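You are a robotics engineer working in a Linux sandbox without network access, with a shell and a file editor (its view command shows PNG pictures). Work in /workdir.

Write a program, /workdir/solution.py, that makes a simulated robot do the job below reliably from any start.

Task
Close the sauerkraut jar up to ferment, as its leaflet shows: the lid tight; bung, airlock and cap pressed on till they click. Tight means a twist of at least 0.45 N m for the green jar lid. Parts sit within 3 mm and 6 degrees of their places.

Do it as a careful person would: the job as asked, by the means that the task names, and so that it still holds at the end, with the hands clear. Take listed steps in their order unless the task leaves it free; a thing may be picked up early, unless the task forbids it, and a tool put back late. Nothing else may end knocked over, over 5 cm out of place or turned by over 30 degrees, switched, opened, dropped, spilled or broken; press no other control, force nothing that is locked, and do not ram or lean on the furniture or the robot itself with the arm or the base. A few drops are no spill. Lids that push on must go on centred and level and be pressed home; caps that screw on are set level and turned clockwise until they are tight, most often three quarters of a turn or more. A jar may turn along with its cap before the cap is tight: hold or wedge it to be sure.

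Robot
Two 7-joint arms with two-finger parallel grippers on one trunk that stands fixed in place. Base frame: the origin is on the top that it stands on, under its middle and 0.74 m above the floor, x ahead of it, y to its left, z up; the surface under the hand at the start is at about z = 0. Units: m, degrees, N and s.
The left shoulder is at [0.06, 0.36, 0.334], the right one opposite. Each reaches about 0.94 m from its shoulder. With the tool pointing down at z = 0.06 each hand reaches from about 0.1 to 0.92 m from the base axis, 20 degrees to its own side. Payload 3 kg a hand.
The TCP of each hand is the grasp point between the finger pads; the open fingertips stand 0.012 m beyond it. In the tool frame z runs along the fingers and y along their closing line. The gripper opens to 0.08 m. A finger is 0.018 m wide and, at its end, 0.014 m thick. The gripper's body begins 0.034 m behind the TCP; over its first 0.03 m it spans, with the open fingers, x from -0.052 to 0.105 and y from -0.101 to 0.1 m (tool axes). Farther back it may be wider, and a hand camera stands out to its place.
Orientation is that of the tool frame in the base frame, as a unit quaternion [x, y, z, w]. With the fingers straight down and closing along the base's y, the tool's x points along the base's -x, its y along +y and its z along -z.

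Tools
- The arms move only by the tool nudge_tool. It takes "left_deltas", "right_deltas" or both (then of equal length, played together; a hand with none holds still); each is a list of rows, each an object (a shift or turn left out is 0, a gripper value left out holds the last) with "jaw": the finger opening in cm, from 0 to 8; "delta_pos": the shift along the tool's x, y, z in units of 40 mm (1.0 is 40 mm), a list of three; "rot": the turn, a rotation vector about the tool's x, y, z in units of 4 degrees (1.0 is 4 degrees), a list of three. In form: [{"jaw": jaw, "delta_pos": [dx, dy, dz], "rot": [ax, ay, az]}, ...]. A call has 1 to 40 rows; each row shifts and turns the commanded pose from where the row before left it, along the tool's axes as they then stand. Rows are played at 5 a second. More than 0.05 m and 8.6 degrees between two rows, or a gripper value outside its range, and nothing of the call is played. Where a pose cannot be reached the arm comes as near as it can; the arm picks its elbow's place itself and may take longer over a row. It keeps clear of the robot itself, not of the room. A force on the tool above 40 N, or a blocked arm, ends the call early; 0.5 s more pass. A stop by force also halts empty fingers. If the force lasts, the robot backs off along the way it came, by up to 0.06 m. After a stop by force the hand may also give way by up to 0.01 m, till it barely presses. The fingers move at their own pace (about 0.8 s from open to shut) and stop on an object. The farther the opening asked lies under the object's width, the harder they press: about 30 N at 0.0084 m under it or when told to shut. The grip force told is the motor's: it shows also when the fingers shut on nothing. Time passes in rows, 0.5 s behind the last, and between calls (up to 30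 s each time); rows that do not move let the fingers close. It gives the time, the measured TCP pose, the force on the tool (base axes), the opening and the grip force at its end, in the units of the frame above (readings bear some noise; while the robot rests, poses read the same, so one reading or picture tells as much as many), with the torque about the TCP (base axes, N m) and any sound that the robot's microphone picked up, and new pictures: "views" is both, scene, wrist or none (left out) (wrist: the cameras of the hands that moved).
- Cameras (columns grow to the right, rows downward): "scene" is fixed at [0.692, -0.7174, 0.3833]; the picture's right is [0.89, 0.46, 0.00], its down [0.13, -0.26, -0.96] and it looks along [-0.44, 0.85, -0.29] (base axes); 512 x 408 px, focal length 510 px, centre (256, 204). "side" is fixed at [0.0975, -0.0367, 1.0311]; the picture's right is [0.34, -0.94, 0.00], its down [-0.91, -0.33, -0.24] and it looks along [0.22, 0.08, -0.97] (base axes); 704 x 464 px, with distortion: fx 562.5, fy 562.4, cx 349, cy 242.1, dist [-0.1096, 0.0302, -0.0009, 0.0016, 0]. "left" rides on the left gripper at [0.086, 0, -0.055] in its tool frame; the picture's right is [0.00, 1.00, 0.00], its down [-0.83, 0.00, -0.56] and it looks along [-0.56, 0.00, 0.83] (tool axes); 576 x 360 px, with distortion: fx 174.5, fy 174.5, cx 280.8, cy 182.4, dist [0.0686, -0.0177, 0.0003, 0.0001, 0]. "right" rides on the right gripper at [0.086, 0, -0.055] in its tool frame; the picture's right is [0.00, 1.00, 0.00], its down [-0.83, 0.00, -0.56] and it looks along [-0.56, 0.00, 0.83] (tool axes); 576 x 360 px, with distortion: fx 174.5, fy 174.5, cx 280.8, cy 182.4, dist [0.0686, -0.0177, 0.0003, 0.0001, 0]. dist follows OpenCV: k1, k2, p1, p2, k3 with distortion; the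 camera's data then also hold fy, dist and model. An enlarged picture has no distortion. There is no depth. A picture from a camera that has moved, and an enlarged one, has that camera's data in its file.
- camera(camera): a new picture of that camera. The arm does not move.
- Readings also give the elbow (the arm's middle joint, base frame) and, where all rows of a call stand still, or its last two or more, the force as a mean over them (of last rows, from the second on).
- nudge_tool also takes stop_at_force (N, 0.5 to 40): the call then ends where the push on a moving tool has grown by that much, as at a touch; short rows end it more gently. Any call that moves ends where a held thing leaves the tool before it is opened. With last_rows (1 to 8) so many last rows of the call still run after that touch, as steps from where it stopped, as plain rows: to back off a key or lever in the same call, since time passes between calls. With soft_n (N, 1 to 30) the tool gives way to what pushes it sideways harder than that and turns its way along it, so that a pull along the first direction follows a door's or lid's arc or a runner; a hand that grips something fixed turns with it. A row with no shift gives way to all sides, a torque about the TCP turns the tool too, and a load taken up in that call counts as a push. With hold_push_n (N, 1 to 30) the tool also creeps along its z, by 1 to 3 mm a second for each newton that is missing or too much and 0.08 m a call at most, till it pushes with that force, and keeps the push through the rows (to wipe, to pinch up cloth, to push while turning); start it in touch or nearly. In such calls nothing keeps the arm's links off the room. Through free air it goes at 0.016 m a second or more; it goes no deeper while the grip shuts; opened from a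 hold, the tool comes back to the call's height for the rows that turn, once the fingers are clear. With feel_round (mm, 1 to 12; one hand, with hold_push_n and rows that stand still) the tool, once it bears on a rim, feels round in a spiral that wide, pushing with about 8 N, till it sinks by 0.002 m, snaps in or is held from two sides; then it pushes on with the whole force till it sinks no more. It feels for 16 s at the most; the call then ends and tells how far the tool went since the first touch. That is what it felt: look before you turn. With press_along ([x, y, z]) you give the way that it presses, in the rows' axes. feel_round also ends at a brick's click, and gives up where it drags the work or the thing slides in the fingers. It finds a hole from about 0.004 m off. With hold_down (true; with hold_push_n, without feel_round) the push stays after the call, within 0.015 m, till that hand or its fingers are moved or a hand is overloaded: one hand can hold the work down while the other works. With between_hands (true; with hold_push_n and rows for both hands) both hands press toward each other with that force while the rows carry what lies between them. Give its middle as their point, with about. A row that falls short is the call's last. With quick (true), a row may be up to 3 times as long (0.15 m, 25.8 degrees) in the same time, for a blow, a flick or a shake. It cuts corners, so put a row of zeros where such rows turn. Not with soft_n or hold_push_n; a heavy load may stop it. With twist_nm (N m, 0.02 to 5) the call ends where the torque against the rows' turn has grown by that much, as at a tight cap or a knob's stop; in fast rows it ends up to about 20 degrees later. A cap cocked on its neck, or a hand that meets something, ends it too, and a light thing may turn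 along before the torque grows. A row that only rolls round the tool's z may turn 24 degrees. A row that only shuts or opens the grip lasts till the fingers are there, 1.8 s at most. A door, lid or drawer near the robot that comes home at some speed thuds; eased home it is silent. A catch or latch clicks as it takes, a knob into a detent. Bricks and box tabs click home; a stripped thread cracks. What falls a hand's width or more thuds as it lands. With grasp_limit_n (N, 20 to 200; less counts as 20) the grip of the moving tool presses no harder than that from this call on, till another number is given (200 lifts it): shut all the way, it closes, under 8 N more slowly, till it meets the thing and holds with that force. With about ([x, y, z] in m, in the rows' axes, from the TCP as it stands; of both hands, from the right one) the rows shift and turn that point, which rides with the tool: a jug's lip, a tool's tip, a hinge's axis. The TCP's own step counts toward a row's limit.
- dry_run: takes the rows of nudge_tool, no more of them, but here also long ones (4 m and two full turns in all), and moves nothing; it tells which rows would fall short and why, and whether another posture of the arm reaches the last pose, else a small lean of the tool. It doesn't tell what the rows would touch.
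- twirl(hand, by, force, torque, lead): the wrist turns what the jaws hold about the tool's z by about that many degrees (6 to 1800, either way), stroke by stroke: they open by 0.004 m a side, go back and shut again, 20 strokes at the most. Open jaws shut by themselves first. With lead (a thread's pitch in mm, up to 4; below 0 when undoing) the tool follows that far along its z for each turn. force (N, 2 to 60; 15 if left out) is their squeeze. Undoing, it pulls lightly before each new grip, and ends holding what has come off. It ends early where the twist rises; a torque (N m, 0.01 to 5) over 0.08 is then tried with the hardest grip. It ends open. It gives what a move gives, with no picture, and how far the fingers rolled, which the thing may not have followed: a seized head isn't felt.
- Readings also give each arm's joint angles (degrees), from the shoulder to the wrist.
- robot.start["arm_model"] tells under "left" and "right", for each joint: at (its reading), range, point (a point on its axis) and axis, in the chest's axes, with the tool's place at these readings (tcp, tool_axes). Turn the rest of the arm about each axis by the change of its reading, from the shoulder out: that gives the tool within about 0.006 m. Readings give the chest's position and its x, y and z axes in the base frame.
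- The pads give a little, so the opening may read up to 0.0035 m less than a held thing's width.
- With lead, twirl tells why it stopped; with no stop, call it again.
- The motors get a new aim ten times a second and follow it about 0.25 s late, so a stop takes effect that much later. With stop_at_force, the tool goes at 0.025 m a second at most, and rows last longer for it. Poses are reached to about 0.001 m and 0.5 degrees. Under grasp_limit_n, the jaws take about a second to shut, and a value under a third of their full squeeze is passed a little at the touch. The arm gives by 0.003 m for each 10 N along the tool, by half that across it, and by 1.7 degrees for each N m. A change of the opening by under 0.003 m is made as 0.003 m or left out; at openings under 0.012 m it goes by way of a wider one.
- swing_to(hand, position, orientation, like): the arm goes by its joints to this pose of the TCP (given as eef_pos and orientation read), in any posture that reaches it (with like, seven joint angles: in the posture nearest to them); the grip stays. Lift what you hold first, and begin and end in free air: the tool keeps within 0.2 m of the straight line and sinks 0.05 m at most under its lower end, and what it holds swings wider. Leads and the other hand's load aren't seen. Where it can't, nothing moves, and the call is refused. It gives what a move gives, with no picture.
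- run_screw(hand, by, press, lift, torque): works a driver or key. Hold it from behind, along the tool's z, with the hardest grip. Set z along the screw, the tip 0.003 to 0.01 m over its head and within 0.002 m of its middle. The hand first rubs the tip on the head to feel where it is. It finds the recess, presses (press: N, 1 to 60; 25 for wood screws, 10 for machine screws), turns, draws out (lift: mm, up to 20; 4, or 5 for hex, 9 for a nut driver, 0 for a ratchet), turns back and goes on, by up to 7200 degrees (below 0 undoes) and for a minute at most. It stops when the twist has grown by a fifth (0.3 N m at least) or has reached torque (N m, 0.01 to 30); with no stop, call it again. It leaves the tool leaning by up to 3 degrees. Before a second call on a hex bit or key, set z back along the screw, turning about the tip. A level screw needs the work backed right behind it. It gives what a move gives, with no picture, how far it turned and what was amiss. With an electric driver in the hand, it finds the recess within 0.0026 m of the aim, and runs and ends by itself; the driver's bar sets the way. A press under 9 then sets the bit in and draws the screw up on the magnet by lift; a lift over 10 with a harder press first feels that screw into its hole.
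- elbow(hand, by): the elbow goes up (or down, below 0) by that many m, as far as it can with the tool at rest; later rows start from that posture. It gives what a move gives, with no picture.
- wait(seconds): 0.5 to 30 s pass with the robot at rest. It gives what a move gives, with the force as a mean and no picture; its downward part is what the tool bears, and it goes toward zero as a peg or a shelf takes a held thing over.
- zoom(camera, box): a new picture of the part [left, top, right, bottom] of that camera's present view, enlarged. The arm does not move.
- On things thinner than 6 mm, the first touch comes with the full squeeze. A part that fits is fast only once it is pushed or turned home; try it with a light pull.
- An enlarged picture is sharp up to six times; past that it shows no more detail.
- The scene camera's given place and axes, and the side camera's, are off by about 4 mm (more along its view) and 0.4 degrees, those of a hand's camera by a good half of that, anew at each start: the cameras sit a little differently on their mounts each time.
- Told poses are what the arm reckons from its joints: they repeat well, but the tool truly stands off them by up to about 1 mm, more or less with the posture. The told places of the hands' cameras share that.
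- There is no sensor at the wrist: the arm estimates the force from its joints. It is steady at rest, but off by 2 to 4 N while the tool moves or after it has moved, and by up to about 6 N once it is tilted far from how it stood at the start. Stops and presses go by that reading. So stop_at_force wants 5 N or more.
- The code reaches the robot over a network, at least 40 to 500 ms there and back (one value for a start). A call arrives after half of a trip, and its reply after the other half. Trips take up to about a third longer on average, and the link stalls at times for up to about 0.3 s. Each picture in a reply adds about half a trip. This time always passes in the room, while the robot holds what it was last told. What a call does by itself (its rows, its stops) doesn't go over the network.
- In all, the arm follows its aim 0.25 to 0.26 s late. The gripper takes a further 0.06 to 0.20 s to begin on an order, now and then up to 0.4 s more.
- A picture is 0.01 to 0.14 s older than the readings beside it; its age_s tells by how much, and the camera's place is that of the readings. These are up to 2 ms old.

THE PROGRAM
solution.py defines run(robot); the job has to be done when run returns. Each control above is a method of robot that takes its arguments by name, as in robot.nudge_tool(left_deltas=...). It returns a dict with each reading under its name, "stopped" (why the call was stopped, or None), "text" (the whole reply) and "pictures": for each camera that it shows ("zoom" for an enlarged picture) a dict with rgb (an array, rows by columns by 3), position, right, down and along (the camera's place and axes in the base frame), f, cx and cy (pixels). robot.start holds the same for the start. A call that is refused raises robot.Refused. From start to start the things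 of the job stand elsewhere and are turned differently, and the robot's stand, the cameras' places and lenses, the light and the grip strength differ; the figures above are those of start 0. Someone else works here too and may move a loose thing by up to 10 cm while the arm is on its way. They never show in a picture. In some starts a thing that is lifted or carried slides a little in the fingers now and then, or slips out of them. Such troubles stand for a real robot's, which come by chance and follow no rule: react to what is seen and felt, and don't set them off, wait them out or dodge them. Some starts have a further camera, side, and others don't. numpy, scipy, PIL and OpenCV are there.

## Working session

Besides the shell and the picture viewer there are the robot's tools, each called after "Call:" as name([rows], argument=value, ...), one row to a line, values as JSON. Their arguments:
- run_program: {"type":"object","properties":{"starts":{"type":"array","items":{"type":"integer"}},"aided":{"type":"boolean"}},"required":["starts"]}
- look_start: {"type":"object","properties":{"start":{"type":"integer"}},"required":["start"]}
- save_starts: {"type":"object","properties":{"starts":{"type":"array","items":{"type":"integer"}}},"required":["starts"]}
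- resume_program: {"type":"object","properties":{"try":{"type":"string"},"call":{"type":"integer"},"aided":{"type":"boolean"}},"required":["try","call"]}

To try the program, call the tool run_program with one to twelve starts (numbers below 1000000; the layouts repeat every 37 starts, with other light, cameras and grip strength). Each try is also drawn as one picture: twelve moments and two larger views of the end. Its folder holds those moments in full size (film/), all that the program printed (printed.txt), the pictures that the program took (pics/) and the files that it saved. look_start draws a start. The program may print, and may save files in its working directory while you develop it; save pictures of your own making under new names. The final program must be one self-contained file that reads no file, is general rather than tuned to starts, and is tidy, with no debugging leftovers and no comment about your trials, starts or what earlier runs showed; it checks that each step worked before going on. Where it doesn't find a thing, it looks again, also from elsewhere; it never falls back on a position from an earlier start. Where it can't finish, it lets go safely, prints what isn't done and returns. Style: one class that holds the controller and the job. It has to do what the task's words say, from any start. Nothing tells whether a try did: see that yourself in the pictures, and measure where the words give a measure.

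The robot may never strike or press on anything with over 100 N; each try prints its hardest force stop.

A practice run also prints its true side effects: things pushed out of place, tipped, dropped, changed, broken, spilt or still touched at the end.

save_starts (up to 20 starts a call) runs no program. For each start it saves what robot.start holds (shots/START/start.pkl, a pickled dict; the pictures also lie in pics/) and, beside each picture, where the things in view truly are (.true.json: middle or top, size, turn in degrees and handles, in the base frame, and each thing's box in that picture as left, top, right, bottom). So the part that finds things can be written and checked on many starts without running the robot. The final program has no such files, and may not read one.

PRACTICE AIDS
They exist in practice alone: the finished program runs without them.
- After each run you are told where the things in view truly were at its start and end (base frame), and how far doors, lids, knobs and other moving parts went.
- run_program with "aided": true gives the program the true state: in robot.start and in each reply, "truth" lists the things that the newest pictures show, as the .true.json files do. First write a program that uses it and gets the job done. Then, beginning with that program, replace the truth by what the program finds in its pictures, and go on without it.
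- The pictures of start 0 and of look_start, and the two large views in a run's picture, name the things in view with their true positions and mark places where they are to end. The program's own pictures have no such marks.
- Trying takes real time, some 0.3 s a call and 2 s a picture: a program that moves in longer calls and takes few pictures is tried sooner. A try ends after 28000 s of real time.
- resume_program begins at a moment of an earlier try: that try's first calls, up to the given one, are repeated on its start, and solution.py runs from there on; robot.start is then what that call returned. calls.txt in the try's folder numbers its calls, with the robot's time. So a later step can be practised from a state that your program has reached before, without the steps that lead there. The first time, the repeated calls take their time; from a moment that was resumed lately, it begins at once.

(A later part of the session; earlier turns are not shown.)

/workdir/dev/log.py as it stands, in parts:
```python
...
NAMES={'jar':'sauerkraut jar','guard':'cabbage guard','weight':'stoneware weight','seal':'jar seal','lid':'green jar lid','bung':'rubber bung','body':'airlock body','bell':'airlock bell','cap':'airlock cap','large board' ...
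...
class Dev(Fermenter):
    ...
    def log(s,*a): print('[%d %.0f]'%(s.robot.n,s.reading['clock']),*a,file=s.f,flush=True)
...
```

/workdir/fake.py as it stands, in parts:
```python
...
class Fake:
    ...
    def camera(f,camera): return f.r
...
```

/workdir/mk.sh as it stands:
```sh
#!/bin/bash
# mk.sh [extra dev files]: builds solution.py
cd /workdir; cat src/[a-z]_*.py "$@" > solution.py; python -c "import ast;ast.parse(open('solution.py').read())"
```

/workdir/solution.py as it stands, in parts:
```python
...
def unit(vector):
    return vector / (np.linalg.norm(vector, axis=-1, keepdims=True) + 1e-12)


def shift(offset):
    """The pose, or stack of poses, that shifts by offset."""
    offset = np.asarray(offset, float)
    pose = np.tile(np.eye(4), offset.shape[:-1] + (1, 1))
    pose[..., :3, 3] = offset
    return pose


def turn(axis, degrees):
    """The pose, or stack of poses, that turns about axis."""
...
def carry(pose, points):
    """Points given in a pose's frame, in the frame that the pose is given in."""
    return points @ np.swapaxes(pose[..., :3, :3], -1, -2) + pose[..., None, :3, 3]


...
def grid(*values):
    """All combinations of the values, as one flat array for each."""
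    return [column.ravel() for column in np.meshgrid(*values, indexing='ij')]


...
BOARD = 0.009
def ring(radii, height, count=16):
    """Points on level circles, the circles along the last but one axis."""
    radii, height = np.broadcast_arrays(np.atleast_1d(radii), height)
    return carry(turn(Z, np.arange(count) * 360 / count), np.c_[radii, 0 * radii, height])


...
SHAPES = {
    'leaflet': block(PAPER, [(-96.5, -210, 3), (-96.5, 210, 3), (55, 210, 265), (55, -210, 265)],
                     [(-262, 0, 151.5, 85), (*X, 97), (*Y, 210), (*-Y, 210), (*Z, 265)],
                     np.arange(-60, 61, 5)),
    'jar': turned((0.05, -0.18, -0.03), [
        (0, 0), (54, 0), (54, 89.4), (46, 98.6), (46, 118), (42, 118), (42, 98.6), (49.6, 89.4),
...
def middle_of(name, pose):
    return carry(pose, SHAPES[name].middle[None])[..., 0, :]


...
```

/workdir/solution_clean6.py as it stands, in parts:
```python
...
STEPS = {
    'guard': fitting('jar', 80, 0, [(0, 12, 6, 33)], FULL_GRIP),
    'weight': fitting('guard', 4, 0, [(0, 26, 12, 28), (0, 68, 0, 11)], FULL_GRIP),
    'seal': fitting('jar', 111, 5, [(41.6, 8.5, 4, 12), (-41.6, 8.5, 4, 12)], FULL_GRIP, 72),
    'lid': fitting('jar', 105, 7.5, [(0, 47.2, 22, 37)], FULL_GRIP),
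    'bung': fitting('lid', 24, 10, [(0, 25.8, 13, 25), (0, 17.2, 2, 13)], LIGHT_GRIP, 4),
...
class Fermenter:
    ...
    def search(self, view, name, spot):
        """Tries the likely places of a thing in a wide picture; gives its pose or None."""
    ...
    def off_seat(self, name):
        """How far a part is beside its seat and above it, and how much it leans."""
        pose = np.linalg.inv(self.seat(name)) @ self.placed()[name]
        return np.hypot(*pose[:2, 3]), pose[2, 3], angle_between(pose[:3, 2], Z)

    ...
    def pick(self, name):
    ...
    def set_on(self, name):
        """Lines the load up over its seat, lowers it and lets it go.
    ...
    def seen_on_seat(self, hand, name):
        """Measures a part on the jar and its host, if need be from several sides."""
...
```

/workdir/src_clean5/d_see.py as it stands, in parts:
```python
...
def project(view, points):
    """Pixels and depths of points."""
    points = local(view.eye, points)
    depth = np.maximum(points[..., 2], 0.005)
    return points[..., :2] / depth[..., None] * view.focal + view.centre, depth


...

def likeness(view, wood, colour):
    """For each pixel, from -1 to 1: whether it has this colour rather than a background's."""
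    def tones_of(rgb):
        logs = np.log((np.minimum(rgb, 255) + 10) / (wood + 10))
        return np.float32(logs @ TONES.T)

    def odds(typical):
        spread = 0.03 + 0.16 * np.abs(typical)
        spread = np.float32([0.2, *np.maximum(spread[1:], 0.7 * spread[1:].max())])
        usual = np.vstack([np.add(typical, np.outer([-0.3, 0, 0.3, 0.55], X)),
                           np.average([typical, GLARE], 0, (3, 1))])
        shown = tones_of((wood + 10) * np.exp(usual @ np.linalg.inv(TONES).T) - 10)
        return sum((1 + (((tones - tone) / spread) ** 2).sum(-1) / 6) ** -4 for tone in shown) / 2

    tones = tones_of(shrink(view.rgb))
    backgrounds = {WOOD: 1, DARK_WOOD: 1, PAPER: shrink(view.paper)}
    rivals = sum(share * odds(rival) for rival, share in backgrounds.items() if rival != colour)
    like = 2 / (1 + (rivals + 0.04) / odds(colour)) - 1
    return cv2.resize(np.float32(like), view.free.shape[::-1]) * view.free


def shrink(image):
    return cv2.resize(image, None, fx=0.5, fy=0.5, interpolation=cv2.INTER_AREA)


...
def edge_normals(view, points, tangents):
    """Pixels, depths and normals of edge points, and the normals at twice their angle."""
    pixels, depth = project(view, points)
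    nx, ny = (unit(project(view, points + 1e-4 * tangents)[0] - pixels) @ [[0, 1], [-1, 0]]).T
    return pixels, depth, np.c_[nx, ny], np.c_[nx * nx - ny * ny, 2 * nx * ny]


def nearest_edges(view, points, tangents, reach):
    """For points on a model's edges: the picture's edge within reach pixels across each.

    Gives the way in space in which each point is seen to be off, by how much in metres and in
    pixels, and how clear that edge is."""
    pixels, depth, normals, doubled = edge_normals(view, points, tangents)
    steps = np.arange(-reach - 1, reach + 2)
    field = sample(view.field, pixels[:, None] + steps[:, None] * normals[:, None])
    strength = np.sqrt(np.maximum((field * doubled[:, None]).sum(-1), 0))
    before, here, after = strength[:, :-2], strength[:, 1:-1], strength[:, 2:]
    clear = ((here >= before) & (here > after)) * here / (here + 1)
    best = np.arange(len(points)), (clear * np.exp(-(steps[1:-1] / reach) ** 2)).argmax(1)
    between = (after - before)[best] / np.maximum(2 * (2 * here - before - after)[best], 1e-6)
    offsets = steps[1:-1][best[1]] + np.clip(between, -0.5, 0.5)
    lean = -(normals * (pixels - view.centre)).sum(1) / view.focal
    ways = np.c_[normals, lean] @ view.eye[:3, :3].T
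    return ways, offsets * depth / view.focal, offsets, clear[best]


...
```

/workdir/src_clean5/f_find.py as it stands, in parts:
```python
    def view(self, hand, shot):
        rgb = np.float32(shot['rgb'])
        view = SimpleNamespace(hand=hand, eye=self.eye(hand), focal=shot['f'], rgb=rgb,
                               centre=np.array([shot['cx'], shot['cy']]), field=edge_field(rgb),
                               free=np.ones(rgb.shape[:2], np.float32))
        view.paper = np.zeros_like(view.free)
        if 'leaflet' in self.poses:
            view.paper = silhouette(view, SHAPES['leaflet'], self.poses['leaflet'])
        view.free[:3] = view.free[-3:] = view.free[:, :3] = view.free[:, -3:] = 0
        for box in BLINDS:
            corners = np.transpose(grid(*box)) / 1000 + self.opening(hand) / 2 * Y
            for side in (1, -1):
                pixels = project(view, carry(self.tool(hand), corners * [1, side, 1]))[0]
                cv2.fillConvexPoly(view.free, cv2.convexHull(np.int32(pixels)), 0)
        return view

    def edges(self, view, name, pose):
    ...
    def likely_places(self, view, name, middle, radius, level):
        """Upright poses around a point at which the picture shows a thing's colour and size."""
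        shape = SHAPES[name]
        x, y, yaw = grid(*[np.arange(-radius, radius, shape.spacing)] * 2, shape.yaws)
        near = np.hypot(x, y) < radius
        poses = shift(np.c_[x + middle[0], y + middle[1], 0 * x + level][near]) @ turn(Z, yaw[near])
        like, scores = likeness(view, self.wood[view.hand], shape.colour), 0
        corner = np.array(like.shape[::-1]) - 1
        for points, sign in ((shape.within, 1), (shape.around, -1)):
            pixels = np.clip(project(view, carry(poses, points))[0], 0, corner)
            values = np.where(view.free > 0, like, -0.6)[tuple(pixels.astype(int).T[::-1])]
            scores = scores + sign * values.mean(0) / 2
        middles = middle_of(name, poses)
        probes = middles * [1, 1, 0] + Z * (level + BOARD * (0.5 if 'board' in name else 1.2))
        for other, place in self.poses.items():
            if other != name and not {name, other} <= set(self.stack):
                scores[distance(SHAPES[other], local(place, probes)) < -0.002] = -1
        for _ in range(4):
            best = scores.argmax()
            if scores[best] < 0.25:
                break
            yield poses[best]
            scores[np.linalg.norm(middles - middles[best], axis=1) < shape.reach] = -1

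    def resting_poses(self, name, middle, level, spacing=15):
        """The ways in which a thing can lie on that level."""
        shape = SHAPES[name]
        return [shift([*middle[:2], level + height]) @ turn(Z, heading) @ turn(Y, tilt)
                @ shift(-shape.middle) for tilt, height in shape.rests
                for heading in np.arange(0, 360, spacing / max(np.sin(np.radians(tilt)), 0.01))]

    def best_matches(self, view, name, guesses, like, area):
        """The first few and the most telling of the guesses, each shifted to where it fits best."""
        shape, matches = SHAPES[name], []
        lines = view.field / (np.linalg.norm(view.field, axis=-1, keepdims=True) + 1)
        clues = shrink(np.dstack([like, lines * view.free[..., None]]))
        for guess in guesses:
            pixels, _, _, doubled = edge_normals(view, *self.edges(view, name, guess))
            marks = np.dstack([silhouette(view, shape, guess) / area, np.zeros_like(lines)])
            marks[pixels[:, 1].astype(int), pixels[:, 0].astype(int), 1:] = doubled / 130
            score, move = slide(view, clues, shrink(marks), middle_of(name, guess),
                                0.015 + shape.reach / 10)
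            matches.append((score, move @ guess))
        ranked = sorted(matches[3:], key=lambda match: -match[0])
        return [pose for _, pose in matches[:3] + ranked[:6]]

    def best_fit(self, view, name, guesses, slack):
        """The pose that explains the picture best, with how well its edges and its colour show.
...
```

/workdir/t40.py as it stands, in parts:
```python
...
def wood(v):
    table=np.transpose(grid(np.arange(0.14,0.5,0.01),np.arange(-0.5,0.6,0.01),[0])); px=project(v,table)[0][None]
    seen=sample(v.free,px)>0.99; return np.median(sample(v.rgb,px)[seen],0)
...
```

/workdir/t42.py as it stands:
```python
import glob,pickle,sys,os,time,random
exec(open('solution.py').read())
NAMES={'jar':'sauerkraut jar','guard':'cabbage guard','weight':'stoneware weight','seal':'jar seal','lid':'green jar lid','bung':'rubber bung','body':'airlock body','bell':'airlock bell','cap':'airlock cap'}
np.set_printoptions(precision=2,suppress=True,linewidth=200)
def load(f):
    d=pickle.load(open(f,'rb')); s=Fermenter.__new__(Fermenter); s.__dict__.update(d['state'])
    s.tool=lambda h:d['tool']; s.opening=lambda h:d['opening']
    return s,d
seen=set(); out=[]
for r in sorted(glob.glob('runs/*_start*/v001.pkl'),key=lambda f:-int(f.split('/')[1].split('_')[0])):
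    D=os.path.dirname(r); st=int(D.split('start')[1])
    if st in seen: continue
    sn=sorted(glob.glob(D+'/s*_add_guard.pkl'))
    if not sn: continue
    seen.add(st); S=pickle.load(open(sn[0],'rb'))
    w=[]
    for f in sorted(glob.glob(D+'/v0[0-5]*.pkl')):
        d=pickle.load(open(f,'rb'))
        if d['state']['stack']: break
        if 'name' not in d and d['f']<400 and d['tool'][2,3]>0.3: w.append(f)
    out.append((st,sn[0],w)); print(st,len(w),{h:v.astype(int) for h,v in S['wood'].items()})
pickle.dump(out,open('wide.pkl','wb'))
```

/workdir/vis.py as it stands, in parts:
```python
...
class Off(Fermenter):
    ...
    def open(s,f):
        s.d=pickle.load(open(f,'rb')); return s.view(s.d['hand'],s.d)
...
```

```bash
cd /workdir && cp -r src src_clean6 && python - <<'E'
import re
p='src/d_see.py'; t=open(p).read()
t=t.replace('''def nearest_edges(view, points, tangents, reach):''','''def rim_scores(view, shape, poses):
    """For each pose, from -1 to 1: whether the picture's edges run along a thing's upper rim."""
    rim = ring(shape.radius, shape.height + BOARD / 2)[:, 0]
    pixels, _, _, doubled = edge_normals(view, carry(poses, rim).reshape(-1, 3),
                                         np.tile(unit(np.cross(Z, rim)), (len(poses), 1)))
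    return (values_at(view.lines, pixels) * doubled).reshape(len(poses), -1).sum(1) / len(rim)


def nearest_edges(view, points, tangents, reach):''')
t=t.replace('''def likeness(view, wood, colour):''','''def values_at(image, pixels):
    """An image's values at the nearest pixels."""
    pixels = np.clip(pixels, 0, np.array(image.shape[1::-1]) - 1).astype(int)
    return image[pixels[..., 1], pixels[..., 0]]


def likeness(view, wood, colour):''')
open(p,'w').write(t)
p='src/f_find.py'; t=open(p).read()
t=t.replace('''                cv2.fillConvexPoly(view.free, cv2.convexHull(np.int32(pixels)), 0)
        return view''','''                cv2.fillConvexPoly(view.free, cv2.convexHull(np.int32(pixels)), 0)
        view.lines = view.field * (view.free / (np.linalg.norm(view.field, axis=-1) + 1))[..., None]
        return view''')
old=t[t.index('        """Upright poses around a point'):t.index('        middles = middle_of(name, poses)')]
new='''        """Upright poses around a point at which the picture shows a thing's colour and size.

        The thin seal shows little of its colour, which is near the wood's, so its rim counts."""
        shape = SHAPES[name]
        x, y, yaw = grid(*[np.arange(-radius, radius, shape.spacing)] * 2, shape.yaws)
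        near = np.hypot(x, y) < radius
        poses = shift(np.c_[x + middle[0], y + middle[1], 0 * x + level][near]) @ turn(Z, yaw[near])
        like = np.where(view.free > 0, likeness(view, self.wood[view.hand], shape.colour), -0.6)
        within, around = (values_at(like, project(view, carry(poses, points))[0]).mean(1)
                          for points in (shape.within, shape.around))
        scores = (within - around) / 2
        if name == 'seal':
            scores += 0.4 * rim_scores(view, shape, poses)
'''
t=t.replace(old,new)
t=t.replace('''        lines = view.field / (np.linalg.norm(view.field, axis=-1, keepdims=True) + 1)
        clues = shrink(np.dstack([like, lines * view.free[..., None]]))''','''        clues = shrink(np.dstack([like, view.lines]))''')
t=t.replace("np.zeros_like(lines)","np.zeros_like(view.lines)")
open(p,'w').write(t)
E
./mk.sh; awk 'length>100' solution.py; cat > t45.py <<'E'
exec(open('t42.py').read().split("seen=set()")[0])
random.seed(int(sys.argv[1])); t0=time.time()
L=pickle.load(open('wide.pkl','rb')); L=[l for l in L if l[0] in (130,57,64,141,42,60,73,138,5,62,0,28,46,54)][int(sys.argv[1])::2]
for st,sn,w in L:
    D=os.path.dirname(sn); o=[]
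    for f in sorted(glob.glob(D+'/v0[0-3]*.pkl')):
        s,d=load(f)
        if d.get('by')!='search' or d['name'] not in('guard','weight','lid','jar','seal') or d['result'] is None or s.stack: continue
        v=s.view(d['hand'],d); c=d['result'][:3,3]
        p,sup,fill=s.best_fit(v,'seal',s.resting_poses('seal',c,BOARD/2),(8,8,5,10,10,10))
        o.append('%s %.2f'%(d['name'],sup-(0.72-fill/5)))
    print(st,o,flush=True)
E
(timeout 560 python t45.py 0 & timeout 560 python t45.py 1; wait) 2>&1 | tail -20
```

```text
138 ['jar -0.43', 'lid -0.48', 'seal 0.22', 'guard -0.46', 'weight -0.53']
141 ['jar -0.40', 'lid -0.47', 'guard -0.47', 'weight -0.46', 'seal 0.25']
64 ['jar -0.45', 'lid -0.51', 'seal 0.22', 'guard -0.40', 'weight -0.53']
62 ['jar -0.41', 'lid -0.56', 'seal 0.25', 'guard -0.50', 'weight -0.46']
73 ['jar -0.36', 'lid -0.45', 'seal 0.29', 'guard -0.35', 'weight -0.49']
60 ['jar -0.44', 'lid -0.55', 'seal 0.28', 'guard -0.37', 'weight -0.55']
130 ['jar -0.37', 'lid -0.51', 'guard -0.37', 'weight -0.45']
5 ['jar -0.49', 'lid -0.50', 'seal 0.29', 'guard -0.40', 'weight -0.51']
57 ['jar -0.36', 'lid -0.77', 'guard -0.38', 'weight -0.48', 'seal 0.14']
42 ['jar -0.31', 'lid -0.49', 'seal 0.29', 'guard -0.38', 'weight -0.48']
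54 ['jar -0.35', 'lid -0.55', 'seal 0.26', 'guard -0.39', 'weight -0.51']
46 ['jar -0.33', 'lid -0.49', 'seal 0.30', 'guard -0.49', 'weight -0.50']
0 ['jar -0.41', 'lid -0.57', 'seal 0.30', 'guard -0.48', 'weight -0.51']
28 ['jar -0.47', 'lid -0.52', 'seal 0.29', 'guard -0.40', 'weight -0.52']
```

```bash
cd /workdir && ./mk.sh dev/log.py
```

```text
(no output)
```

Call:
run_program(starts=[257,130,57], aided=true)

```text
start 257: the program ran to its end; ended at 674 s after 496 calls; force stops 0; side effects: none; picture: runs/155_start257/film.png
truly, at the start (base frame, m): sauerkraut jar middle [0.39, -0.031, 0.059], turned -88.0 degrees; cabbage guard middle [0.274, 0.363, 0.027], turned 16.0 degrees; stoneware weight middle [0.238, 0.203, 0.024], turned 122.0 degrees; jar seal middle [0.469, 0.321, 0.013], turned 138.0 degrees; airlock bell middle [0.378, -0.256, 0.027], turned -96.0 degrees; green jar lid middle [0.397, 0.171, 0.028], turned -95.0 degrees; rubber bung middle [0.268, -0.126, 0.013], turned -20.0 degrees; airlock body middle [0.341, -0.181, 0.027], turned 174.0 degrees; airlock cap middle [0.283, -0.233, 0.012], turned -175.0 degrees; fermenting jar leaflet middle [0.631, -0.012, 0.133], turned -89.0 degrees; airlock board middle [0.381, -0.205, 0.017], turned -102.0 degrees
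truly, at the end (base frame, m): sauerkraut jar middle [0.39, -0.032, 0.059], turned -90.0 degrees; cabbage guard middle [0.389, -0.034, 0.097], turned 30.0 degrees; stoneware weight middle [0.389, -0.035, 0.098], turned 175.0 degrees; jar seal middle [0.389, -0.032, 0.117], turned 100.0 degrees; airlock bell middle [0.39, -0.031, 0.182], turned -66.0 degrees; green jar lid middle [0.39, -0.032, 0.123], turned 61.0 degrees; rubber bung middle [0.39, -0.032, 0.141], turned -4.0 degrees; airlock body middle [0.39, -0.032, 0.172], turned -70.0 degrees; airlock cap middle [0.39, -0.032, 0.207], turned -63.0 degrees
[]

start 130: the program ran to its end; ended at 765 s after 558 calls; force stops 0; side effects: none; picture: runs/155_start130/film.png
truly, at the start (base frame, m): sauerkraut jar middle [0.262, 0.002, 0.059], turned -32.0 degrees; cabbage guard middle [0.2, 0.288, 0.027], turned 78.0 degrees; stoneware weight middle [0.185, 0.164, 0.024], turned 115.0 degrees; jar seal middle [0.361, 0.335, 0.015], turned -65.0 degrees; airlock bell middle [0.275, -0.084, 0.01], turned -5.0 degrees; green jar lid middle [0.359, 0.169, 0.028], turned -91.0 degrees; rubber bung middle [0.383, -0.145, 0.022], turned 61.0 degrees; airlock body middle [0.377, -0.339, 0.018], turned -161.0 degrees; airlock cap middle [0.256, -0.197, 0.016], turned -55.0 degrees; fermenting jar leaflet middle [0.558, 0.045, 0.133], turned -87.0 degrees; jar parts board middle [0.299, 0.229, 0.005], turned -91.0 degrees; airlock board middle [0.305, -0.188, 0.017], turned -91.0 degrees
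truly, at the end (base frame, m): sauerkraut jar middle [0.262, 0.002, 0.059], turned -33.0 degrees; cabbage guard middle [0.263, 0.002, 0.097], turned 100.0 degrees; stoneware weight middle [0.263, 0.001, 0.098], turned 112.0 degrees; jar seal middle [0.262, 0.002, 0.117], turned -79.0 degrees; airlock bell middle [0.262, 0.002, 0.182], turned 57.0 degrees; green jar lid middle [0.262, 0.002, 0.123], turned 66.0 degrees; rubber bung middle [0.262, 0.002, 0.141], turned 102.0 degrees; airlock body middle [0.262, 0.002, 0.172], turned 70.0 degrees; airlock cap middle [0.262, 0.002, 0.207], turned 64.0 degrees
[]

start 57: the program ran to its end; ended at 632 s after 492 calls; force stops 0; side effects: none; picture: runs/155_start57/film.png
truly, at the start (base frame, m): sauerkraut jar middle [0.352, 0.057, 0.059], turned -119.0 degrees; cabbage guard middle [0.297, 0.432, 0.024], turned -88.0 degrees; stoneware weight middle [0.319, 0.229, 0.024], turned -118.0 degrees; jar seal middle [0.475, 0.365, 0.015], turned 92.0 degrees; airlock bell middle [0.257, -0.098, 0.01], turned -90.0 degrees; green jar lid middle [0.43, 0.236, 0.028], turned -87.0 degrees; rubber bung middle [0.432, -0.187, 0.022], turned 149.0 degrees; airlock body middle [0.364, -0.234, 0.024], turned -164.0 degrees; airlock cap middle [0.44, -0.065, 0.012], turned 98.0 degrees; fermenting jar leaflet middle [0.641, 0.027, 0.133], turned -90.0 degrees; airlock board middle [0.355, -0.14, 0.017], turned -90.0 degrees; jar parts board middle [0.367, 0.293, 0.005], turned -87.0 degrees
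truly, at the end (base frame, m): sauerkraut jar middle [0.353, 0.056, 0.059], turned -120.0 degrees; cabbage guard middle [0.352, 0.056, 0.097], turned -44.0 degrees; stoneware weight middle [0.352, 0.055, 0.098], turned 77.0 degrees; jar seal middle [0.353, 0.056, 0.117], turned 17.0 degrees; airlock bell middle [0.352, 0.057, 0.182], turned -113.0 degrees; green jar lid middle [0.353, 0.056, 0.123], turned 52.0 degrees; rubber bung middle [0.353, 0.056, 0.141], turned -162.0 degrees; airlock body middle [0.353, 0.056, 0.172], turned 4.0 degrees; airlock cap middle [0.353, 0.056, 0.207], turned 144.0 degrees
[]
```

```bash
cd /workdir; tail -3 solution.py; ./lg 155_start257 | grep -iE "seal|guard|weight|FINAL|now|GUARD|TWIST|TROUBLE" | cut -c1-210 | head -70
```

```text
    T=s.robot.truth; j=np.array(T[NAMES['jar']]['centre'])
    s.log('FINAL' if pic else 'now',' '.join('%s %s t%d'%(k,np.int32(np.round((T[NAMES[k]]['centre']-j*[1,1,0])*1000)),T[NAMES[k]]['tilt']) for k in dict.fromkeys(names) if NAMES[k] in T))
def MAIN(s): s.run()
[46 51] === add guard
[53 65] v31 inspect guard OK sup 0.85 fill 0.34 at [274.3 363.4  27. ] tilt 0.3 err [ 0.3  0.4 -0. ] 0 0.5s
[53 65] take guard left tcp [-0.   0.  26.9] tilt 30 open 0.024 [  18.5  -10.3  -20.7  168.9   -5.5   50.9 -176. ]
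[56 70] v32 take guard OK sup 0.88 fill 0.61 at [274.3 362.8  27. ] tilt 0.4 err [ 0.3 -0.2 -0. ] 0 0.1s
[65 85] v33 check_load guard OK sup 0.88 fill 0.39 at [390.  -31.  163.1] tilt 0.4 err [ 0.  -0.   0.1] 1 0.3s
[76 101] v36 seen_on_seat guard OK sup 0.86 fill 0.11 at [389.9 -30.9  98. ] tilt 0.2 err [-0.1  0.1 -0. ] 0 0.1s
[76 101] * off seat guard True [0.1 0.2 0. ]
[76 101] * centre guard [ 0.1 -0.1  0.2] true [0. 0.] 0
[76 101] now guard [ 0  0 98] t0
[76 101] === add weight
[79 105] v37 inspect weight OK sup 0.82 fill 0.54 at [238.7 204.   24.1] tilt 0.4 err [0.7 1.  0.1] 0 0.9s
[79 105] take weight left tcp [ 0.   0.  26.9] tilt 30 open 0.038 [  13.7   -7.1   28.5  164.7    5.4   51.8 -182. ]
[82 112] v38 take weight OK sup 0.85 fill 0.56 at [238.5 203.2  24. ] tilt 0.4 err [0.5 0.2 0. ] 0 0.1s
[91 125] v39 check_load weight OK sup 0.82 fill 0.67 at [389.9 -30.5 161.8] tilt 0.2 err [-0.1 -0.5  0.8] 0 0.3s
[92 125] v40 check_host guard OK sup 0.79 fill -0.02 at [389.8 -30.9  97.7] tilt 0.2 err [-0.2  0.1 -0.3] 0 0.1s
[102 141] v42 seen_on_seat weight OK sup 0.91 fill 0.47 at [390.5 -31.7  99. ] tilt 0.3 err [-0.5 -0.7  1. ] 0 0.2s
[102 141] * off seat weight True [1.2 0.7 0.1]
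[102 141] * centre weight [ 0.8 -0.9  0.7] true [1. 0.] 0
[102 141] now guard [ 0  0 97] t0 weight [ 1  0 98] t0
[102 141] === add seal
[105 144] v43 inspect seal OK sup 0.89 fill -0.06 at [468.9 321.3  13.1] tilt 10.9 err [-0.1  0.3  0.1] 11 0.3s
[105 144] take seal left tcp [-23.1  34.6  16. ] tilt 0 open 0.0205 [ 17.3   5.6 -10.8 151.7  10.4  33.1 -74. ]
[108 148] v44 take seal OK sup 0.93 fill -0.03 at [469.3 321.4  13.1] tilt 10.9 err [0.3 0.4 0.1] 11 0.1s
[116 162] v45 check_load seal OK sup 0.88 fill -0.30 at [390.  -30.3 236.9] tilt 0.2 err [ 0.  -0.3 -0.1] 0 0.4s
[119 168] v46 check_load seal OK sup 0.85 fill -0.20 at [389.7 -30.9 152.9] tilt 0.0 err [ 0.7 -0.9 -0.1] 0 0.3s
[130 181] v49 seen_on_seat seal OK sup 0.94 fill 0.19 at [388.9 -31.3 122.8] tilt 0.1 err [-0.1 -0.3 -0.2] 0 0.2s
[130 181] * off seat seal True [1.  5.6 0.1]
[151 207] now guard [ 0  0 97] t0 weight [ 1  0 98] t0 seal [  0   0 117] t0
[171 236] !! MOVED weight [0.391, -0.031, 0.098] 0 -> [0.388, -0.034, 0.098] 0
[171 236] !! GUARD [-1. -2.]
[298 382] * TWIST idle 0.07 ['3', '0', '6', '1', '10', '12', '12', '4'] [ 28.1   9.9  21.5 135.   -6.1  36.   -3.7]
[315 399] * TWIST True 7 7/22/1 6/23/1 20/26/1 51/23/1 58/25/1 77/24/1 76/24/2 z 139.5 jar -90 rel 209
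[326 409] now guard [ 0 -2 97] t0 weight [-1 -3 98] t0 lid [  0   0 123] t0
[376 491] now guard [-1 -2 97] t0 weight [-2 -3 98] t0 bung [ -1   0 142] t0
[421 561] now guard [-1 -2 97] t0 weight [-1 -3 98] t0 body [  0   0 172] t0
[448 600] now guard [-1 -2 97] t0 weight [-1 -3 98] t0 bell [  0   0 182] t0
[493 668] now guard [-1 -2 97] t0 weight [-1 -3 98] t0 cap [  0   0 207] t0
[496 673] FINAL guard [-1 -2 97] t0 weight [-1 -3 98] t0 seal [ -1   0 117] t0 lid [  0   0 123] t0 bung [  0   0 141] t0 body [  0   0 172] t0 bell [  0   1 182] t0 cap [  0   0 207] t0
```

```bash
cd /workdir && ./mk.sh && cp solution.py solution_clean7.py && awk -F'[][ ]' '$2>=150 && $2<=200' runs/155_start257/log.txt | cut -c1-260; sed -n 150,180p runs/155_start257/calls.txt; grep -h '!! GUARD' runs/155_*/log.txt
```

```text
[151 207] now guard [ 0  0 97] t0 weight [ 1  0 98] t0 seal [  0   0 117] t0
[151 207] === add lid
[154 210] v50 inspect lid OK sup 0.91 fill 0.62 at [396.9 170.9  28. ] tilt 0.1 err [-0.1 -0.1 -0. ] 0 0.9s
[154 210] take lid left tcp [ 0.   0.  35.4] tilt 0 open 0.0592 [-62.1  11.5  85.2 157.5 -28.7  24.3 -32. ]
[158 217] v51 take lid OK sup 0.87 fill 0.46 at [397.3 171.   27.9] tilt 0.1 err [ 0.3  0.  -0.1] 0 0.1s
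[162 225]   shut 0.0462 37.9
[163 227] held 0.0462 37.8
[167 232] v52 check_load lid OK sup 0.92 fill 0.06 at [389.3 -31.4 169.6] tilt 0.3 err [-0.7 -0.4  0.6] 0 0.4s
[167 232]   in hand moved [-0.3  0.2  0.7] [-0.   0.1 -0. ]
[168 232] v53 check_host jar OK sup 0.80 fill -0.79 at [389.6 -31.1  59.6] tilt 0.2 err [-0.4 -0.1  0.6] 0 0.1s
[171 236] !! MOVED weight [0.391, -0.031, 0.098] 0 -> [0.388, -0.034, 0.098] 0
[171 236] !! GUARD [-1. -2.]
[171 238] * let go [0.5 8.8 0.2]
[177 244] v54 check_host jar OK sup 0.84 fill -0.53 at [388.5 -31.7  59.5] tilt 0.2 err [-0.5 -0.7  0.5] 0 0.1s
[178 244] v55 seen_on_seat lid OK sup 0.84 fill 0.47 at [388.6 -31.5 131.4] tilt 0.2 err [-0.4 -0.5  0.4] 0 0.1s
[178 244] * off seat lid True [0.1 7.4 0.1]
[184 253] * bear on lid 540 jar -88 rel 24
[191 262] * borne 1.6 [-1.1  1.3 13.9]
150 205.6 s nudge_tool
151 206.7 s nudge_tool
152 208.4 s swing_to
153 209.6 s wait
154 209.8 s zoom
155 213.5 s swing_to
156 216.0 s swing_to
157 217.2 s wait
158 217.3 s zoom
159 218.8 s nudge_tool
160 221.3 s nudge_tool
161 223.7 s nudge_tool
162 225.3 s nudge_tool
163 226.9 s nudge_tool
164 229.6 s swing_to
165 231.1 s swing_to
166 232.2 s wait
167 232.4 s zoom
168 233.1 s zoom
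169 235.1 s nudge_tool
170 236.0 s nudge_tool
171 238.3 s nudge_tool
172 239.4 s nudge_tool
173 240.8 s nudge_tool
174 241.9 s nudge_tool
175 242.8 s nudge_tool
176 244.0 s wait
177 244.2 s zoom
178 244.6 s zoom
179 246.9 s swing_to
180 248.9 s swing_to
[106 137] !! GUARD [-2.  0.]
[118 153] !! GUARD [1. 0.]
[171 236] !! GUARD [-1. -2.]
```

```bash
cd /workdir && for d in $(ls -d runs/1[2-5][0-9]_start* | sort -V); do [ -f $d/log.txt ] && grep -q FINAL $d/log.txt && python - $d <<'E'
import sys,re
d=sys.argv[1]; step=''; o=[]; fin=''
for l in open(d+'/log.txt'):
    if '=== add' in l: step=l.split()[-1]; sub=''
    if step=='lid':
        if '* let go' in l: sub='+letgo'
        if 'bear on lid' in l: sub='+screw'
    if '!! GUARD' in l: o.append(step+(sub if step=='lid' else '')+l.split('GUARD')[1].strip().replace('.',''))
    if 'FINAL' in l: fin=' '.join(re.findall(r'(?:guard|weight) \[[^\]]*\]',l))
print(d[5:],fin,o)
E
done; grep -h PEEK runs/*/log.txt | head -30
```

```text
120_start1 weight [-1  0 98] []
121_start1 weight [-1  0 98] []
122_start1 weight [-1 -1 98] []
123_start1 weight [-1 -1 98] []
124_start1 weight [-1  0 98] []
125_start1 weight [ 0  0 98] []
129_start1 weight [ 0  0 98] []
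130_start1 weight [ 0 -1 98] []
131_start1 weight [ 0  0 98] []
132_start1 weight [ 0 -1 98] []
133_start1 weight [-1 -1 98] []
134_start1 guard [-1 -1 97] weight [ 0 -1 98] ['guard[1 2]', 'guard[ 0 -1]']
134_start137 guard [ 0  0 97] weight [ 0  1 98] []
134_start138 guard [ 0 -1 97] weight [ 0 -1 98] []
134_start139 guard [-1  0 97] weight [ 0 -1 98] []
134_start140 guard [-1  0 97] weight [-1 -1 98] []
134_start141 guard [ 0  0 97] weight [ 0  0 98] ['guard[-2  0]', 'weight[0 0]']
134_start142 guard [ 0 -1 97] weight [ 0  0 98] []
134_start195 guard [ 0  0 97] weight [ 1  0 98] []
141_start142 guard [ 1 -1 97] weight [ 1  0 98] []
142_start142 guard [ 1 -1 97] weight [ 1  0 98] []
143_start142 guard [ 1 -1 97] weight [ 1  0 98] []
144_start142 guard [ 1 -1 97] weight [ 1  0 98] []
145_start142 guard [ 1 -1 97] weight [ 1  0 98] []
146_start142 guard [ 1 -1 97] weight [ 1  0 98] []
147_start142 guard [ 1 -1 97] weight [ 1  0 98] []
148_start142 guard [ 1 -1 97] weight [ 1  0 98] []
149_start142 guard [ 1 -1 97] weight [ 1  0 98] []
155_start57 guard [-1  0 97] weight [-1 -1 98] []
155_start130 guard [ 1  0 97] weight [ 1 -1 98] ['guard[-2  0]', 'guard[1 0]']
155_start257 guard [-1 -2 97] weight [-1 -3 98] ['lid[-1 -2]']
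[175 246] * PEEK v2 [ 1.5 -0.4] 0.88 0.98 [1. 0.]
[194 275] * PEEK v5 [ 2.  -0.1] 0.83 0.98 [2. 0.]
[213 305] * PEEK v8 [2.4 0.5] 0.97 0.97 [2. 1.]
[232 326] * PEEK v11 [2.3 0.6] 0.84 0.94 [2. 1.]
[267 364] * PEEK v14 [2.3 0.5] 0.92 0.98 [2. 1.]
[175 246] * PEEK v2 [ 1.5 -0.4] 0.84 0.98 [1. 0.]
[205 279] * PEEK v5 [ 1.5 -0.3] 0.86 0.98 [1. 0.]
[224 303] * PEEK v8 [ 2.  -0.1] 0.82 0.93 [2. 0.]
[254 336] * PEEK v11 [ 1.8 -0.3] 0.81 0.96 [2. 0.]
[280 365] * PEEK v14 [ 1.9 -0.2] 0.79 0.93 [2. 0.]
[311 398] * PEEK v17 [ 1.9 -0.2] 0.86 0.90 [ 2. -1.]
[399 490] * PEEK v22 [ 1.8 -0.3] 0.73 0.98 [ 1. -1.]
[184 264] * PEEK v52 [-0.4 -0. ] 0.89 0.99 [-1.  0.]
[262 352] * PEEK v57 [0.1 0.1] 0.94 0.98 [0. 0.]
[182 268] * PEEK v50 [-0.1 -0.4] 0.81 0.98 [ 0. -1.]
[268 373] * PEEK v55 [ 0.  -0.4] 0.79 0.99 [0. 0.]
[160 289] * PEEK v48 [-0.8  0.6] 0.86 0.99 [-1.  0.]
[239 409] * PEEK v53 [0.1 0.6] 0.92 0.98 [0. 0.]
[170 215] * PEEK v49 [-0.6  0.2] 0.93 0.98 [0. 0.]
[262 320] * PEEK v71 [-1.2  1.3] 0.57 0.93 [-1.  8.]
[312 372] * PEEK v74 [ 0.7 -1.1] 0.58 0.97 [0. 8.]
[192 244] * PEEK v2 [-0.2 -0.4] 0.88 0.98 [0. 0.]
[212 273] * PEEK v5 [-0.3 -0.4] 0.85 0.87 [-1.  0.]
[234 303] * PEEK v8 [-0.5 -0.4] 0.78 0.98 [-1. -1.]
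[254 330] * PEEK v11 [-0.3 -0.4] 0.85 0.90 [ 0. -1.]
[276 360] * PEEK v14 [-0.4 -0.3] 0.87 0.98 [ 0. -1.]
[298 384] * PEEK v17 [-0.3 -0.4] 0.92 0.87 [ 0. -1.]
[320 410] * PEEK v20 [-0.5 -0.4] 0.91 0.98 [ 0. -1.]
[342 435] * PEEK v23 [-0.4 -0.4] 0.93 0.91 [ 0. -1.]
[364 460] * PEEK v26 [-0.4 -0.4] 0.84 0.98 [-1. -1.]
```

```bash
cd /workdir && cat > t46.py <<'E'
import sys,re,glob,numpy as np
seen=set()
for d in sorted(glob.glob('runs/*_start*/log.txt'),key=lambda f:-int(f.split('/')[1].split('_')[0])):
    n=int(d.split('/')[1].split('_')[0])
    if n<95: break
    L=open(d).read().split('\n')
    i=[k for k,l in enumerate(L) if '=== add lid' in l]
    if not i: continue
    before=after=lg=None; g=[]; off=None; take=''
    for l in L[i[0]:]:
        if 'take lid l' in l or 'take lid r' in l: take=l.split('take lid')[1][:110]
        if 'check_host jar' in l:
            p=np.array(re.search(r'at \[([^\]]*)\]',l).group(1).split(),float)
            if lg is None: before=p
            else: after=p
        if 'let go' in l: lg=l.split('let go')[1]
        if '!! ' in l and ('GUARD' in l or 'weight' in l): g.append(l.split('!!')[1])
        if 'off seat lid' in l: off=l.split('True')[-1]; break
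    if before is not None and after is not None: print(d[5:-8].ljust(13),np.round((after-before)[:2],1),lg,off,take,g)
E
python t46.py
```

```text
155_start130  [ 0.1 -0.3]  [0.8 9.1 0.1]  [0.1 6.4 0.3]  left tcp [-0.   0.  35.4] tilt 0 open 0.0592 [ 27.3  -4.2   5.6 164.4   1.1  19.9 -92. ] []
155_start257  [-1.1 -0.6]  [0.5 8.8 0.2]  [0.1 7.4 0.1]  left tcp [ 0.   0.  35.4] tilt 0 open 0.0592 [-62.1  11.5  85.2 157.5 -28.7  24.3 -32. ] [' MOVED weight [0.391, -0.031, 0.098] 0 -> [0.388, -0.034, 0.098] 0', ' GUARD [-1. -2.]']
155_start57   [ 0.5 -0.6]  [0.5 8.7 0.1]  [0.1 7.1 0.2]  left tcp [-0.   0.  35.4] tilt 0 open 0.0592 [-25.4   0.5  43.7 158.3  -1.   21.2 -38. ] []
134_start142  [ 0.1 -0.5]  [0.5 9.4 0.1]  [0.2 7.  0.1]  left tcp [-0.   0.  35.4] tilt 0 open 0.0592 [ 17.6  -6.1  -8.4 166.5  -1.9  19.5 -38. ] []
134_start138  [ 0.3 -0.1]  [1.3 9.6 0.2]  [0.2 6.2 0.3]  left tcp [-0.   0.  35.4] tilt 0 open 0.0592 [ 18.7   4.1   8.7 153.1  -1.9  22.5 -68. ] []
134_start195  [ 0.7 -0.5]  [0.8 8.6 0.3]  [0.  6.5 0.4]  left tcp [ 0.  -0.  35.4] tilt 0 open 0.0592 [ 54.2   2.6  -6.5 155.1   0.5  22.2 -44. ] []
134_start141  [-0.1 -0.6]  [1.2 9.2 0.5]  [0.2 6.9 0.3]  left tcp [-0.  -0.  35.4] tilt 0 open 0.0592 [  8.3   2.2  12.2 155.8  -1.   22.1   4. ] []
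134_start140  [0.2 0.1]  [0.1 9.5 0.1]  [0.1 6.7 0.1]  left tcp [-0.  -0.  35.4] tilt 0 open 0.0592 [ -0.4  -2.4   8.  162.1   1.6  20.2 -32. ] []
134_start137  [-0.1  0.2]  [0.4 9.2 0.2]  [0.1 6.5 0.5]  left tcp [-0.  -0.  35.4] tilt 0 open 0.0592 [ 29.6   1.8  -9.7 156.3   1.   22.2 -32. ] []
134_start139  [-0.2 -0.2]  [0.2 9.5 0.1]  [0.1 7.3 0.1]  left tcp [-0.  -0.  37.6] tilt 30 open 0.0592 [   8.6   -5.2   25.7  161.    33.1   49.5 -158. ] []
134_start1    [0.2 0.3]  [ 0.1 10.   0. ]  [0.  7.2 0.6]  left tcp [ 0.  -0.  35.4] tilt 0 open 0.0592 [  30.6   -7.8  -11.   168.7   -4.8   19.  -104. ] []
106_start195  [ 0.3 -0.9]  [0.3 8.7 0.3]  [0.1 7.2 0.5]  left tcp [-0.  -0.  35.4] tilt 0 open 0.0592 [ 25.2   2.8  21.7 155.1  -3.   22.3 -62. ] []
106_start47   [-0.2 -0.4]  [0.1 9.5 0.2]  [0.2 7.2 0.1]  left tcp [ 0.   0.  35.4] tilt 0 open 0.0592 [ 32.7   2.5  14.4 155.3  -1.6  22.4 -86. ] []
106_start10   [-0.7 -0.3]  [0.6 9.7 0.1]  [0.1 7.3 0.4]  left tcp [ 0.   0.  35.4] tilt 0 open 0.0592 [ 34.5   2.8  12.5 155.1  -1.8  22.4 -32. ] []
103_start72   [0.  0.3]  [0.8 9.9 0.2]  [0.1 6.7 0.2]  left tcp [ 0.   0.  35.4] tilt 0 open 0.0592 [-62.3  12.9  85.  157.2 -32.1  24.9 -44. ] []
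103_start163  [-0.1 -0.2]  [0.4 9.7 0. ]  [0.  7.  0.1]  left tcp [ 0.  -0.  35.4] tilt 0 open 0.0592 [ 30.6   4.1  -2.6 152.9   0.6  23.2 -56. ] []
103_start62   [-0.2 -0.2]  [0.6 8.7 0.1]  [0.1 7.  0.2]  left tcp [ 0.  -0.  35.4] tilt 0 open 0.0592 [ 18.7  -4.7  -2.7 164.9  -1.3  19.7 -44. ] []
103_start12   [-0.3 -0.5]  [0.4 9.  0.3]  [0.1 6.5 0.1]  left tcp [-0.   0.  35.4] tilt 0 open 0.0592 [  2.5  -3.4   4.  163.4  -0.   20.2 -50. ] []
103_start1    [0.  0.2]  [0.9 9.9 0.4]  [0.1 6.7 0.3]  left tcp [-0.  -0.  35.4] tilt 0 open 0.0592 [  24.6   -7.7   -4.3  168.8   -2.1   19.  -104. ] []
103_start68   [0.8 0.2]  [0.8 9.3 0.2]  [0.  6.6 0.2]  left tcp [ 0.   0.  35.4] tilt 0 open 0.0592 [ 16.3  -6.   -7.1 166.7  -2.6  19.5 -38. ] []
102_start66   [-0.2  0.3]  [0.4 9.5 0.4]  [0.  6.8 0.2]  left tcp [-0.  -0.  35.4] tilt 0 open 0.0592 [ 14.1  -2.5  -7.1 162.1  -1.2  20.7 -20. ] []
102_start72   [0.8 0.1]  [0.9 9.2 0.5]  [0.1 6.5 0.2]  left tcp [ 0.  -0.  35.4] tilt 0 open 0.0592 [-62.1  12.5  84.7 157.3 -30.6  24.5 -38. ] []
102_start58   [0.  0.5]  [0.4 9.4 0.3]  [0.1 7.2 0.4]  left tcp [-0.  -0.  35.4] tilt 0 open 0.0592 [ 19.1   5.2   6.7 151.4  -1.5  23.7 -50. ] []
102_start64   [ 0.4 -0.2]  [ 0.2 10.2  0.2]  [0.1 7.3 0.6]  left tcp [ 0.  -0.  35.4] tilt 0 open 0.0592 [ 27.    4.1   0.7 153.   -0.6  23.1 -56. ] []
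102_start60   [0.2 0. ]  [0.1 9.1 0.1]  [0.1 6.3 0.3]  left tcp [-0.   0.  35.4] tilt 0 open 0.0592 [ 21.5  -4.9  -2.4 165.4  -1.2  19.6 -56. ] []
102_start12   [ 0.3 -0.4]  [0.3 9.4 0.1]  [0.1 7.  0.2]  left tcp [ 0.   0.  35.4] tilt 0 open 0.0592 [ 18.   -3.5 -12.1 163.3  -1.9  20.4  -2. ] [' GUARD [1. 0.]']
102_start62   [0.  0.3]  [0.5 9.4 0.3]  [0.2 6.4 0.2]  left tcp [ 0.  -0.  35.4] tilt 0 open 0.0592 [ 23.7  -4.7  -8.  165.   -2.4  19.7 -50. ] []
102_start73   [0.4 0.1]  [1.2 9.5 0.5]  [0.2 6.7 0.1]  left tcp [ 0.  -0.  35.4] tilt 0 open 0.0592 [  27.3   -9.4   -3.5  171.    -1.8   18.6 -116. ] []
102_start1    [-0.4  0.2]  [0.7 9.5 0.4]  [0.1 7.  0.4]  left tcp [-0.  -0.  35.4] tilt 0 open 0.0592 [  13.1   -7.7    8.8  168.8    3.3   18.9 -110. ] []
102_start70   [-0.1 -0.7]  [0.4 8.5 0.1]  [0.1 6.6 0.4]  left tcp [ 0.   0.  35.4] tilt 0 open 0.0592 [ 18.9  -4.7  -1.2 165.1  -0.   19.7 -26. ] []
102_start163  [ 0.4 -0.2]  [0.3 9.3 0.1]  [0.2 6.7 0.1]  left tcp [ 0.   0.  35.4] tilt 0 open 0.0592 [ 20.2   4.1   7.4 153.   -1.   23.  -26. ] []
102_start68   [-0.2 -0.2]  [0.3 9.8 0.2]  [0.3 7.2 0.2]  left tcp [ 0.   0.  35.4] tilt 0 open 0.0592 [ 13.3  -5.9  -3.9 166.7  -1.8  19.5 -32. ] []
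101_start11   [-0.3  0.4]  [0.3 9.4 0.2]  [0.1 7.8 0.6]  left tcp [-0.   0.  35.4] tilt 0 open 0.0592 [ 25.3   1.5   9.  156.7  -0.7  21.9 -86. ] []
101_start163  [-0.4 -0.3]  [0.7 9.6 0.2]  [0.1 6.7 0.1]  left tcp [ 0.   0.  35.4] tilt 0 open 0.0592 [ 36.5   4.1  -8.3 153.    1.7  23.  -32. ] []
101_start5    [ 0.1 -0.2]  [0.2 9.9 0.4]  [0.  6.5 0.2]  left tcp [ 0.   0.  35.4] tilt 0 open 0.0592 [ 44.1   1.2 -14.8 157.2   1.   21.7 -98. ] []
101_start161  [0.5 0.3]  [0.1 9.8 0.4]  [0.1 6.4 0.2]  left tcp [ 0.   0.  35.4] tilt 0 open 0.0592 [  36.5   -4.6   -2.7  165.    -1.2   19.7 -104. ] []
101_start1    [-0.8  0.1]  [0.4 9.5 0.3]  [0.3 8.4 0.5]  left tcp [-0.   0.  35.4] tilt 0 open 0.0592 [  20.3   -7.4    0.5  168.4   -0.1   19.2 -140. ] []
101_start12   [ 0.  -0.4]  [0.5 9.5 0.3]  [0.1 7.1 0.2]  left tcp [-0.   0.  35.4] tilt 0 open 0.0592 [   9.2   -3.4   -3.2  163.6   -1.5   19.7 -104. ] []
101_start17   [-1.  -0.5]  [0.3 8.8 0.3]  [0.2 7.5 0.6]  left tcp [-0.   0.  35.4] tilt 0 open 0.0592 [  -6.    -1.8   17.5  161.3    1.9   20.6 -122. ] []
101_start134  [-0.2 -0.4]  [0.3 9.4 0.4]  [0.2 6.8 0.4]  left tcp [-0.   0.  35.4] tilt 0 open 0.0592 [ 12.6  -4.8   7.1 165.    2.6  19.9 -38. ] []
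101_start129  [-0.1 -0.3]  [1.5 9.4 0.3]  [0.1 7.2 0.4]  left tcp [-0.  -0.  35.4] tilt 0 open 0.0592 [  29.4   -9.7  -12.5  171.    -6.8   18.5 -122. ] []
101_start169  [0.1 0.1]  [0.3 9.  0. ]  [0.1 7.3 0.1]  left tcp [ 0.   0.  35.4] tilt 0 open 0.0592 [ 13.   -3.    2.6 163.    0.4  20.   -2. ] []
101_start22   [-0.3 -0.2]  [0.7 8.9 0.1]  [0.1 7.  0.2]  left tcp [-0.  -0.  35.4] tilt 0 open 0.0592 [  22.8    1.3    7.7  157.2   -1.2   21.3 -116. ] []
101_start130  [-0.2 -0.1]  [0.4 8.1 0.2]  [0.1 6.5 0.3]  left tcp [ 0.  -0.  35.4] tilt 0 open 0.0592 [ 21.5  -4.4  11.8 164.6   2.   19.7 -56. ] []
098_start26   [-0.2 -0.3]  [0.4 9.3 0.3]  [0.2 7.  0.2]  left tcp [ 0.  -0.  35.4] tilt 0 open 0.0592 [ 26.2   2.9  -2.1 154.6   0.1  22.5 -14. ] []
```

```bash
cd /workdir && cat mkres.py; ls runs/155_start257/s*; cat > hh.py <<'E'
import sys,subprocess
body='''
    T=lambda:(s.robot.camera(camera='scene'),s.robot.truth)[1]
    def rel():
        t=T(); j=np.array(t[NAMES['jar']]['centre']); return np.round(j*1000)[:2],[np.round((np.array(t[NAMES[k]]['centre'])-j)[:2]*1000) for k in ('guard','weight')]
    s.log('* R',rel())
    for h in %s:
        STEPS['lid'].loose=(h-1.8)/1000
        s.pick('lid'); a=rel(); s.set_on('lid'); b=rel(); s.seen_on_seat(s.hand,'lid'); s.log('* R',h,a,'->',b,np.array(s.off_seat('lid'))*[1000,1000,1])
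        s.stack.remove('lid')
''' % sys.argv[2]
print(body)
E
python hh.py x "[1]" >/dev/null
```

```text
# mkres.py SNAPGLOB 'body of MAIN' : builds a resume program
import sys,glob,pickle,base64,zlib,os,numpy as np
f=glob.glob(sys.argv[1])[0]; d=pickle.load(open(f,'rb')); d.pop('reading')
d['lens']={h:d['lens'][h] for h in ('left','right')}
for h in d['lens']: d['lens'][h]['rgb']=d['lens'][h]['rgb'].shape
n=int(os.path.basename(f)[1:4])
open('dev/_res.py','w').write('''import base64,zlib
BLOB=%r
def run(robot):
    robot.start.setdefault('pictures',{})
    s=Dev(robot); s.__dict__.update(pickle.loads(zlib.decompress(base64.b64decode(BLOB))))
    for h in s.lens: s.lens[h]['rgb']=np.zeros(s.lens[h]['rgb'],np.uint8)
    s.robot.n=%d; s.settled=False
    try: MAIN(s)
    except Exception as e:
        s.log(traceback.format_exc()[-500:]); s.snap('fail'); print('FAILED',repr(e))
    final(s)
def MAIN(s):
'''%(base64.b64encode(zlib.compress(pickle.dumps(d))),n)+''.join('    '+l+'\n' for l in sys.argv[2].split('\n')))
os.system('./mk.sh dev/log.py dev/_res.py'); print('resume',f.split('/')[1],n)
runs/155_start257/s046_add_guard.pkl
runs/155_start257/s053_take_guard.pkl
runs/155_start257/s076_add_weight.pkl
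runs/155_start257/s079_take_weight.pkl
runs/155_start257/s102_add_seal.pkl
runs/155_start257/s105_take_seal.pkl
runs/155_start257/s151_add_lid.pkl
runs/155_start257/s154_take_lid.pkl
runs/155_start257/s326_add_bung.pkl
runs/155_start257/s333_take_bung.pkl
runs/155_start257/s376_add_body.pkl
runs/155_start257/s383_take_body.pkl
runs/155_start257/s421_add_bell.pkl
runs/155_start257/s425_take_bell.pkl
runs/155_start257/s448_add_cap.pkl
runs/155_start257/s457_take_cap.pkl
runs/155_start257/solution.py
runs/155_start257/swings.txt
```

```bash
cd /workdir && python mkres.py 'runs/155_start257/s151_*.pkl' "def rel():
    s.robot.camera(camera='scene'); t=s.robot.truth; j=np.array(t[NAMES['jar']]['centre']); return [np.round(j*1000)[:2]]+[np.round((np.array(t[NAMES[k]]['centre'])-j)[:2]*1000) for k in ('guard','weight')]
for h in (11,10,12,11,10,11,9,8.3,8.3):
    STEPS['lid'].loose=(h-1.8)/1000
    s.pick('lid'); a=rel(); s.set_on('lid'); b=rel(); s.seen_on_seat(s.hand,'lid'); s.log('* R',h,*a,'->',*b,np.array(s.off_seat('lid'))*[1000,1000,1])
    s.stack.remove('lid')"
```

```text
resume 155_start257 151
```

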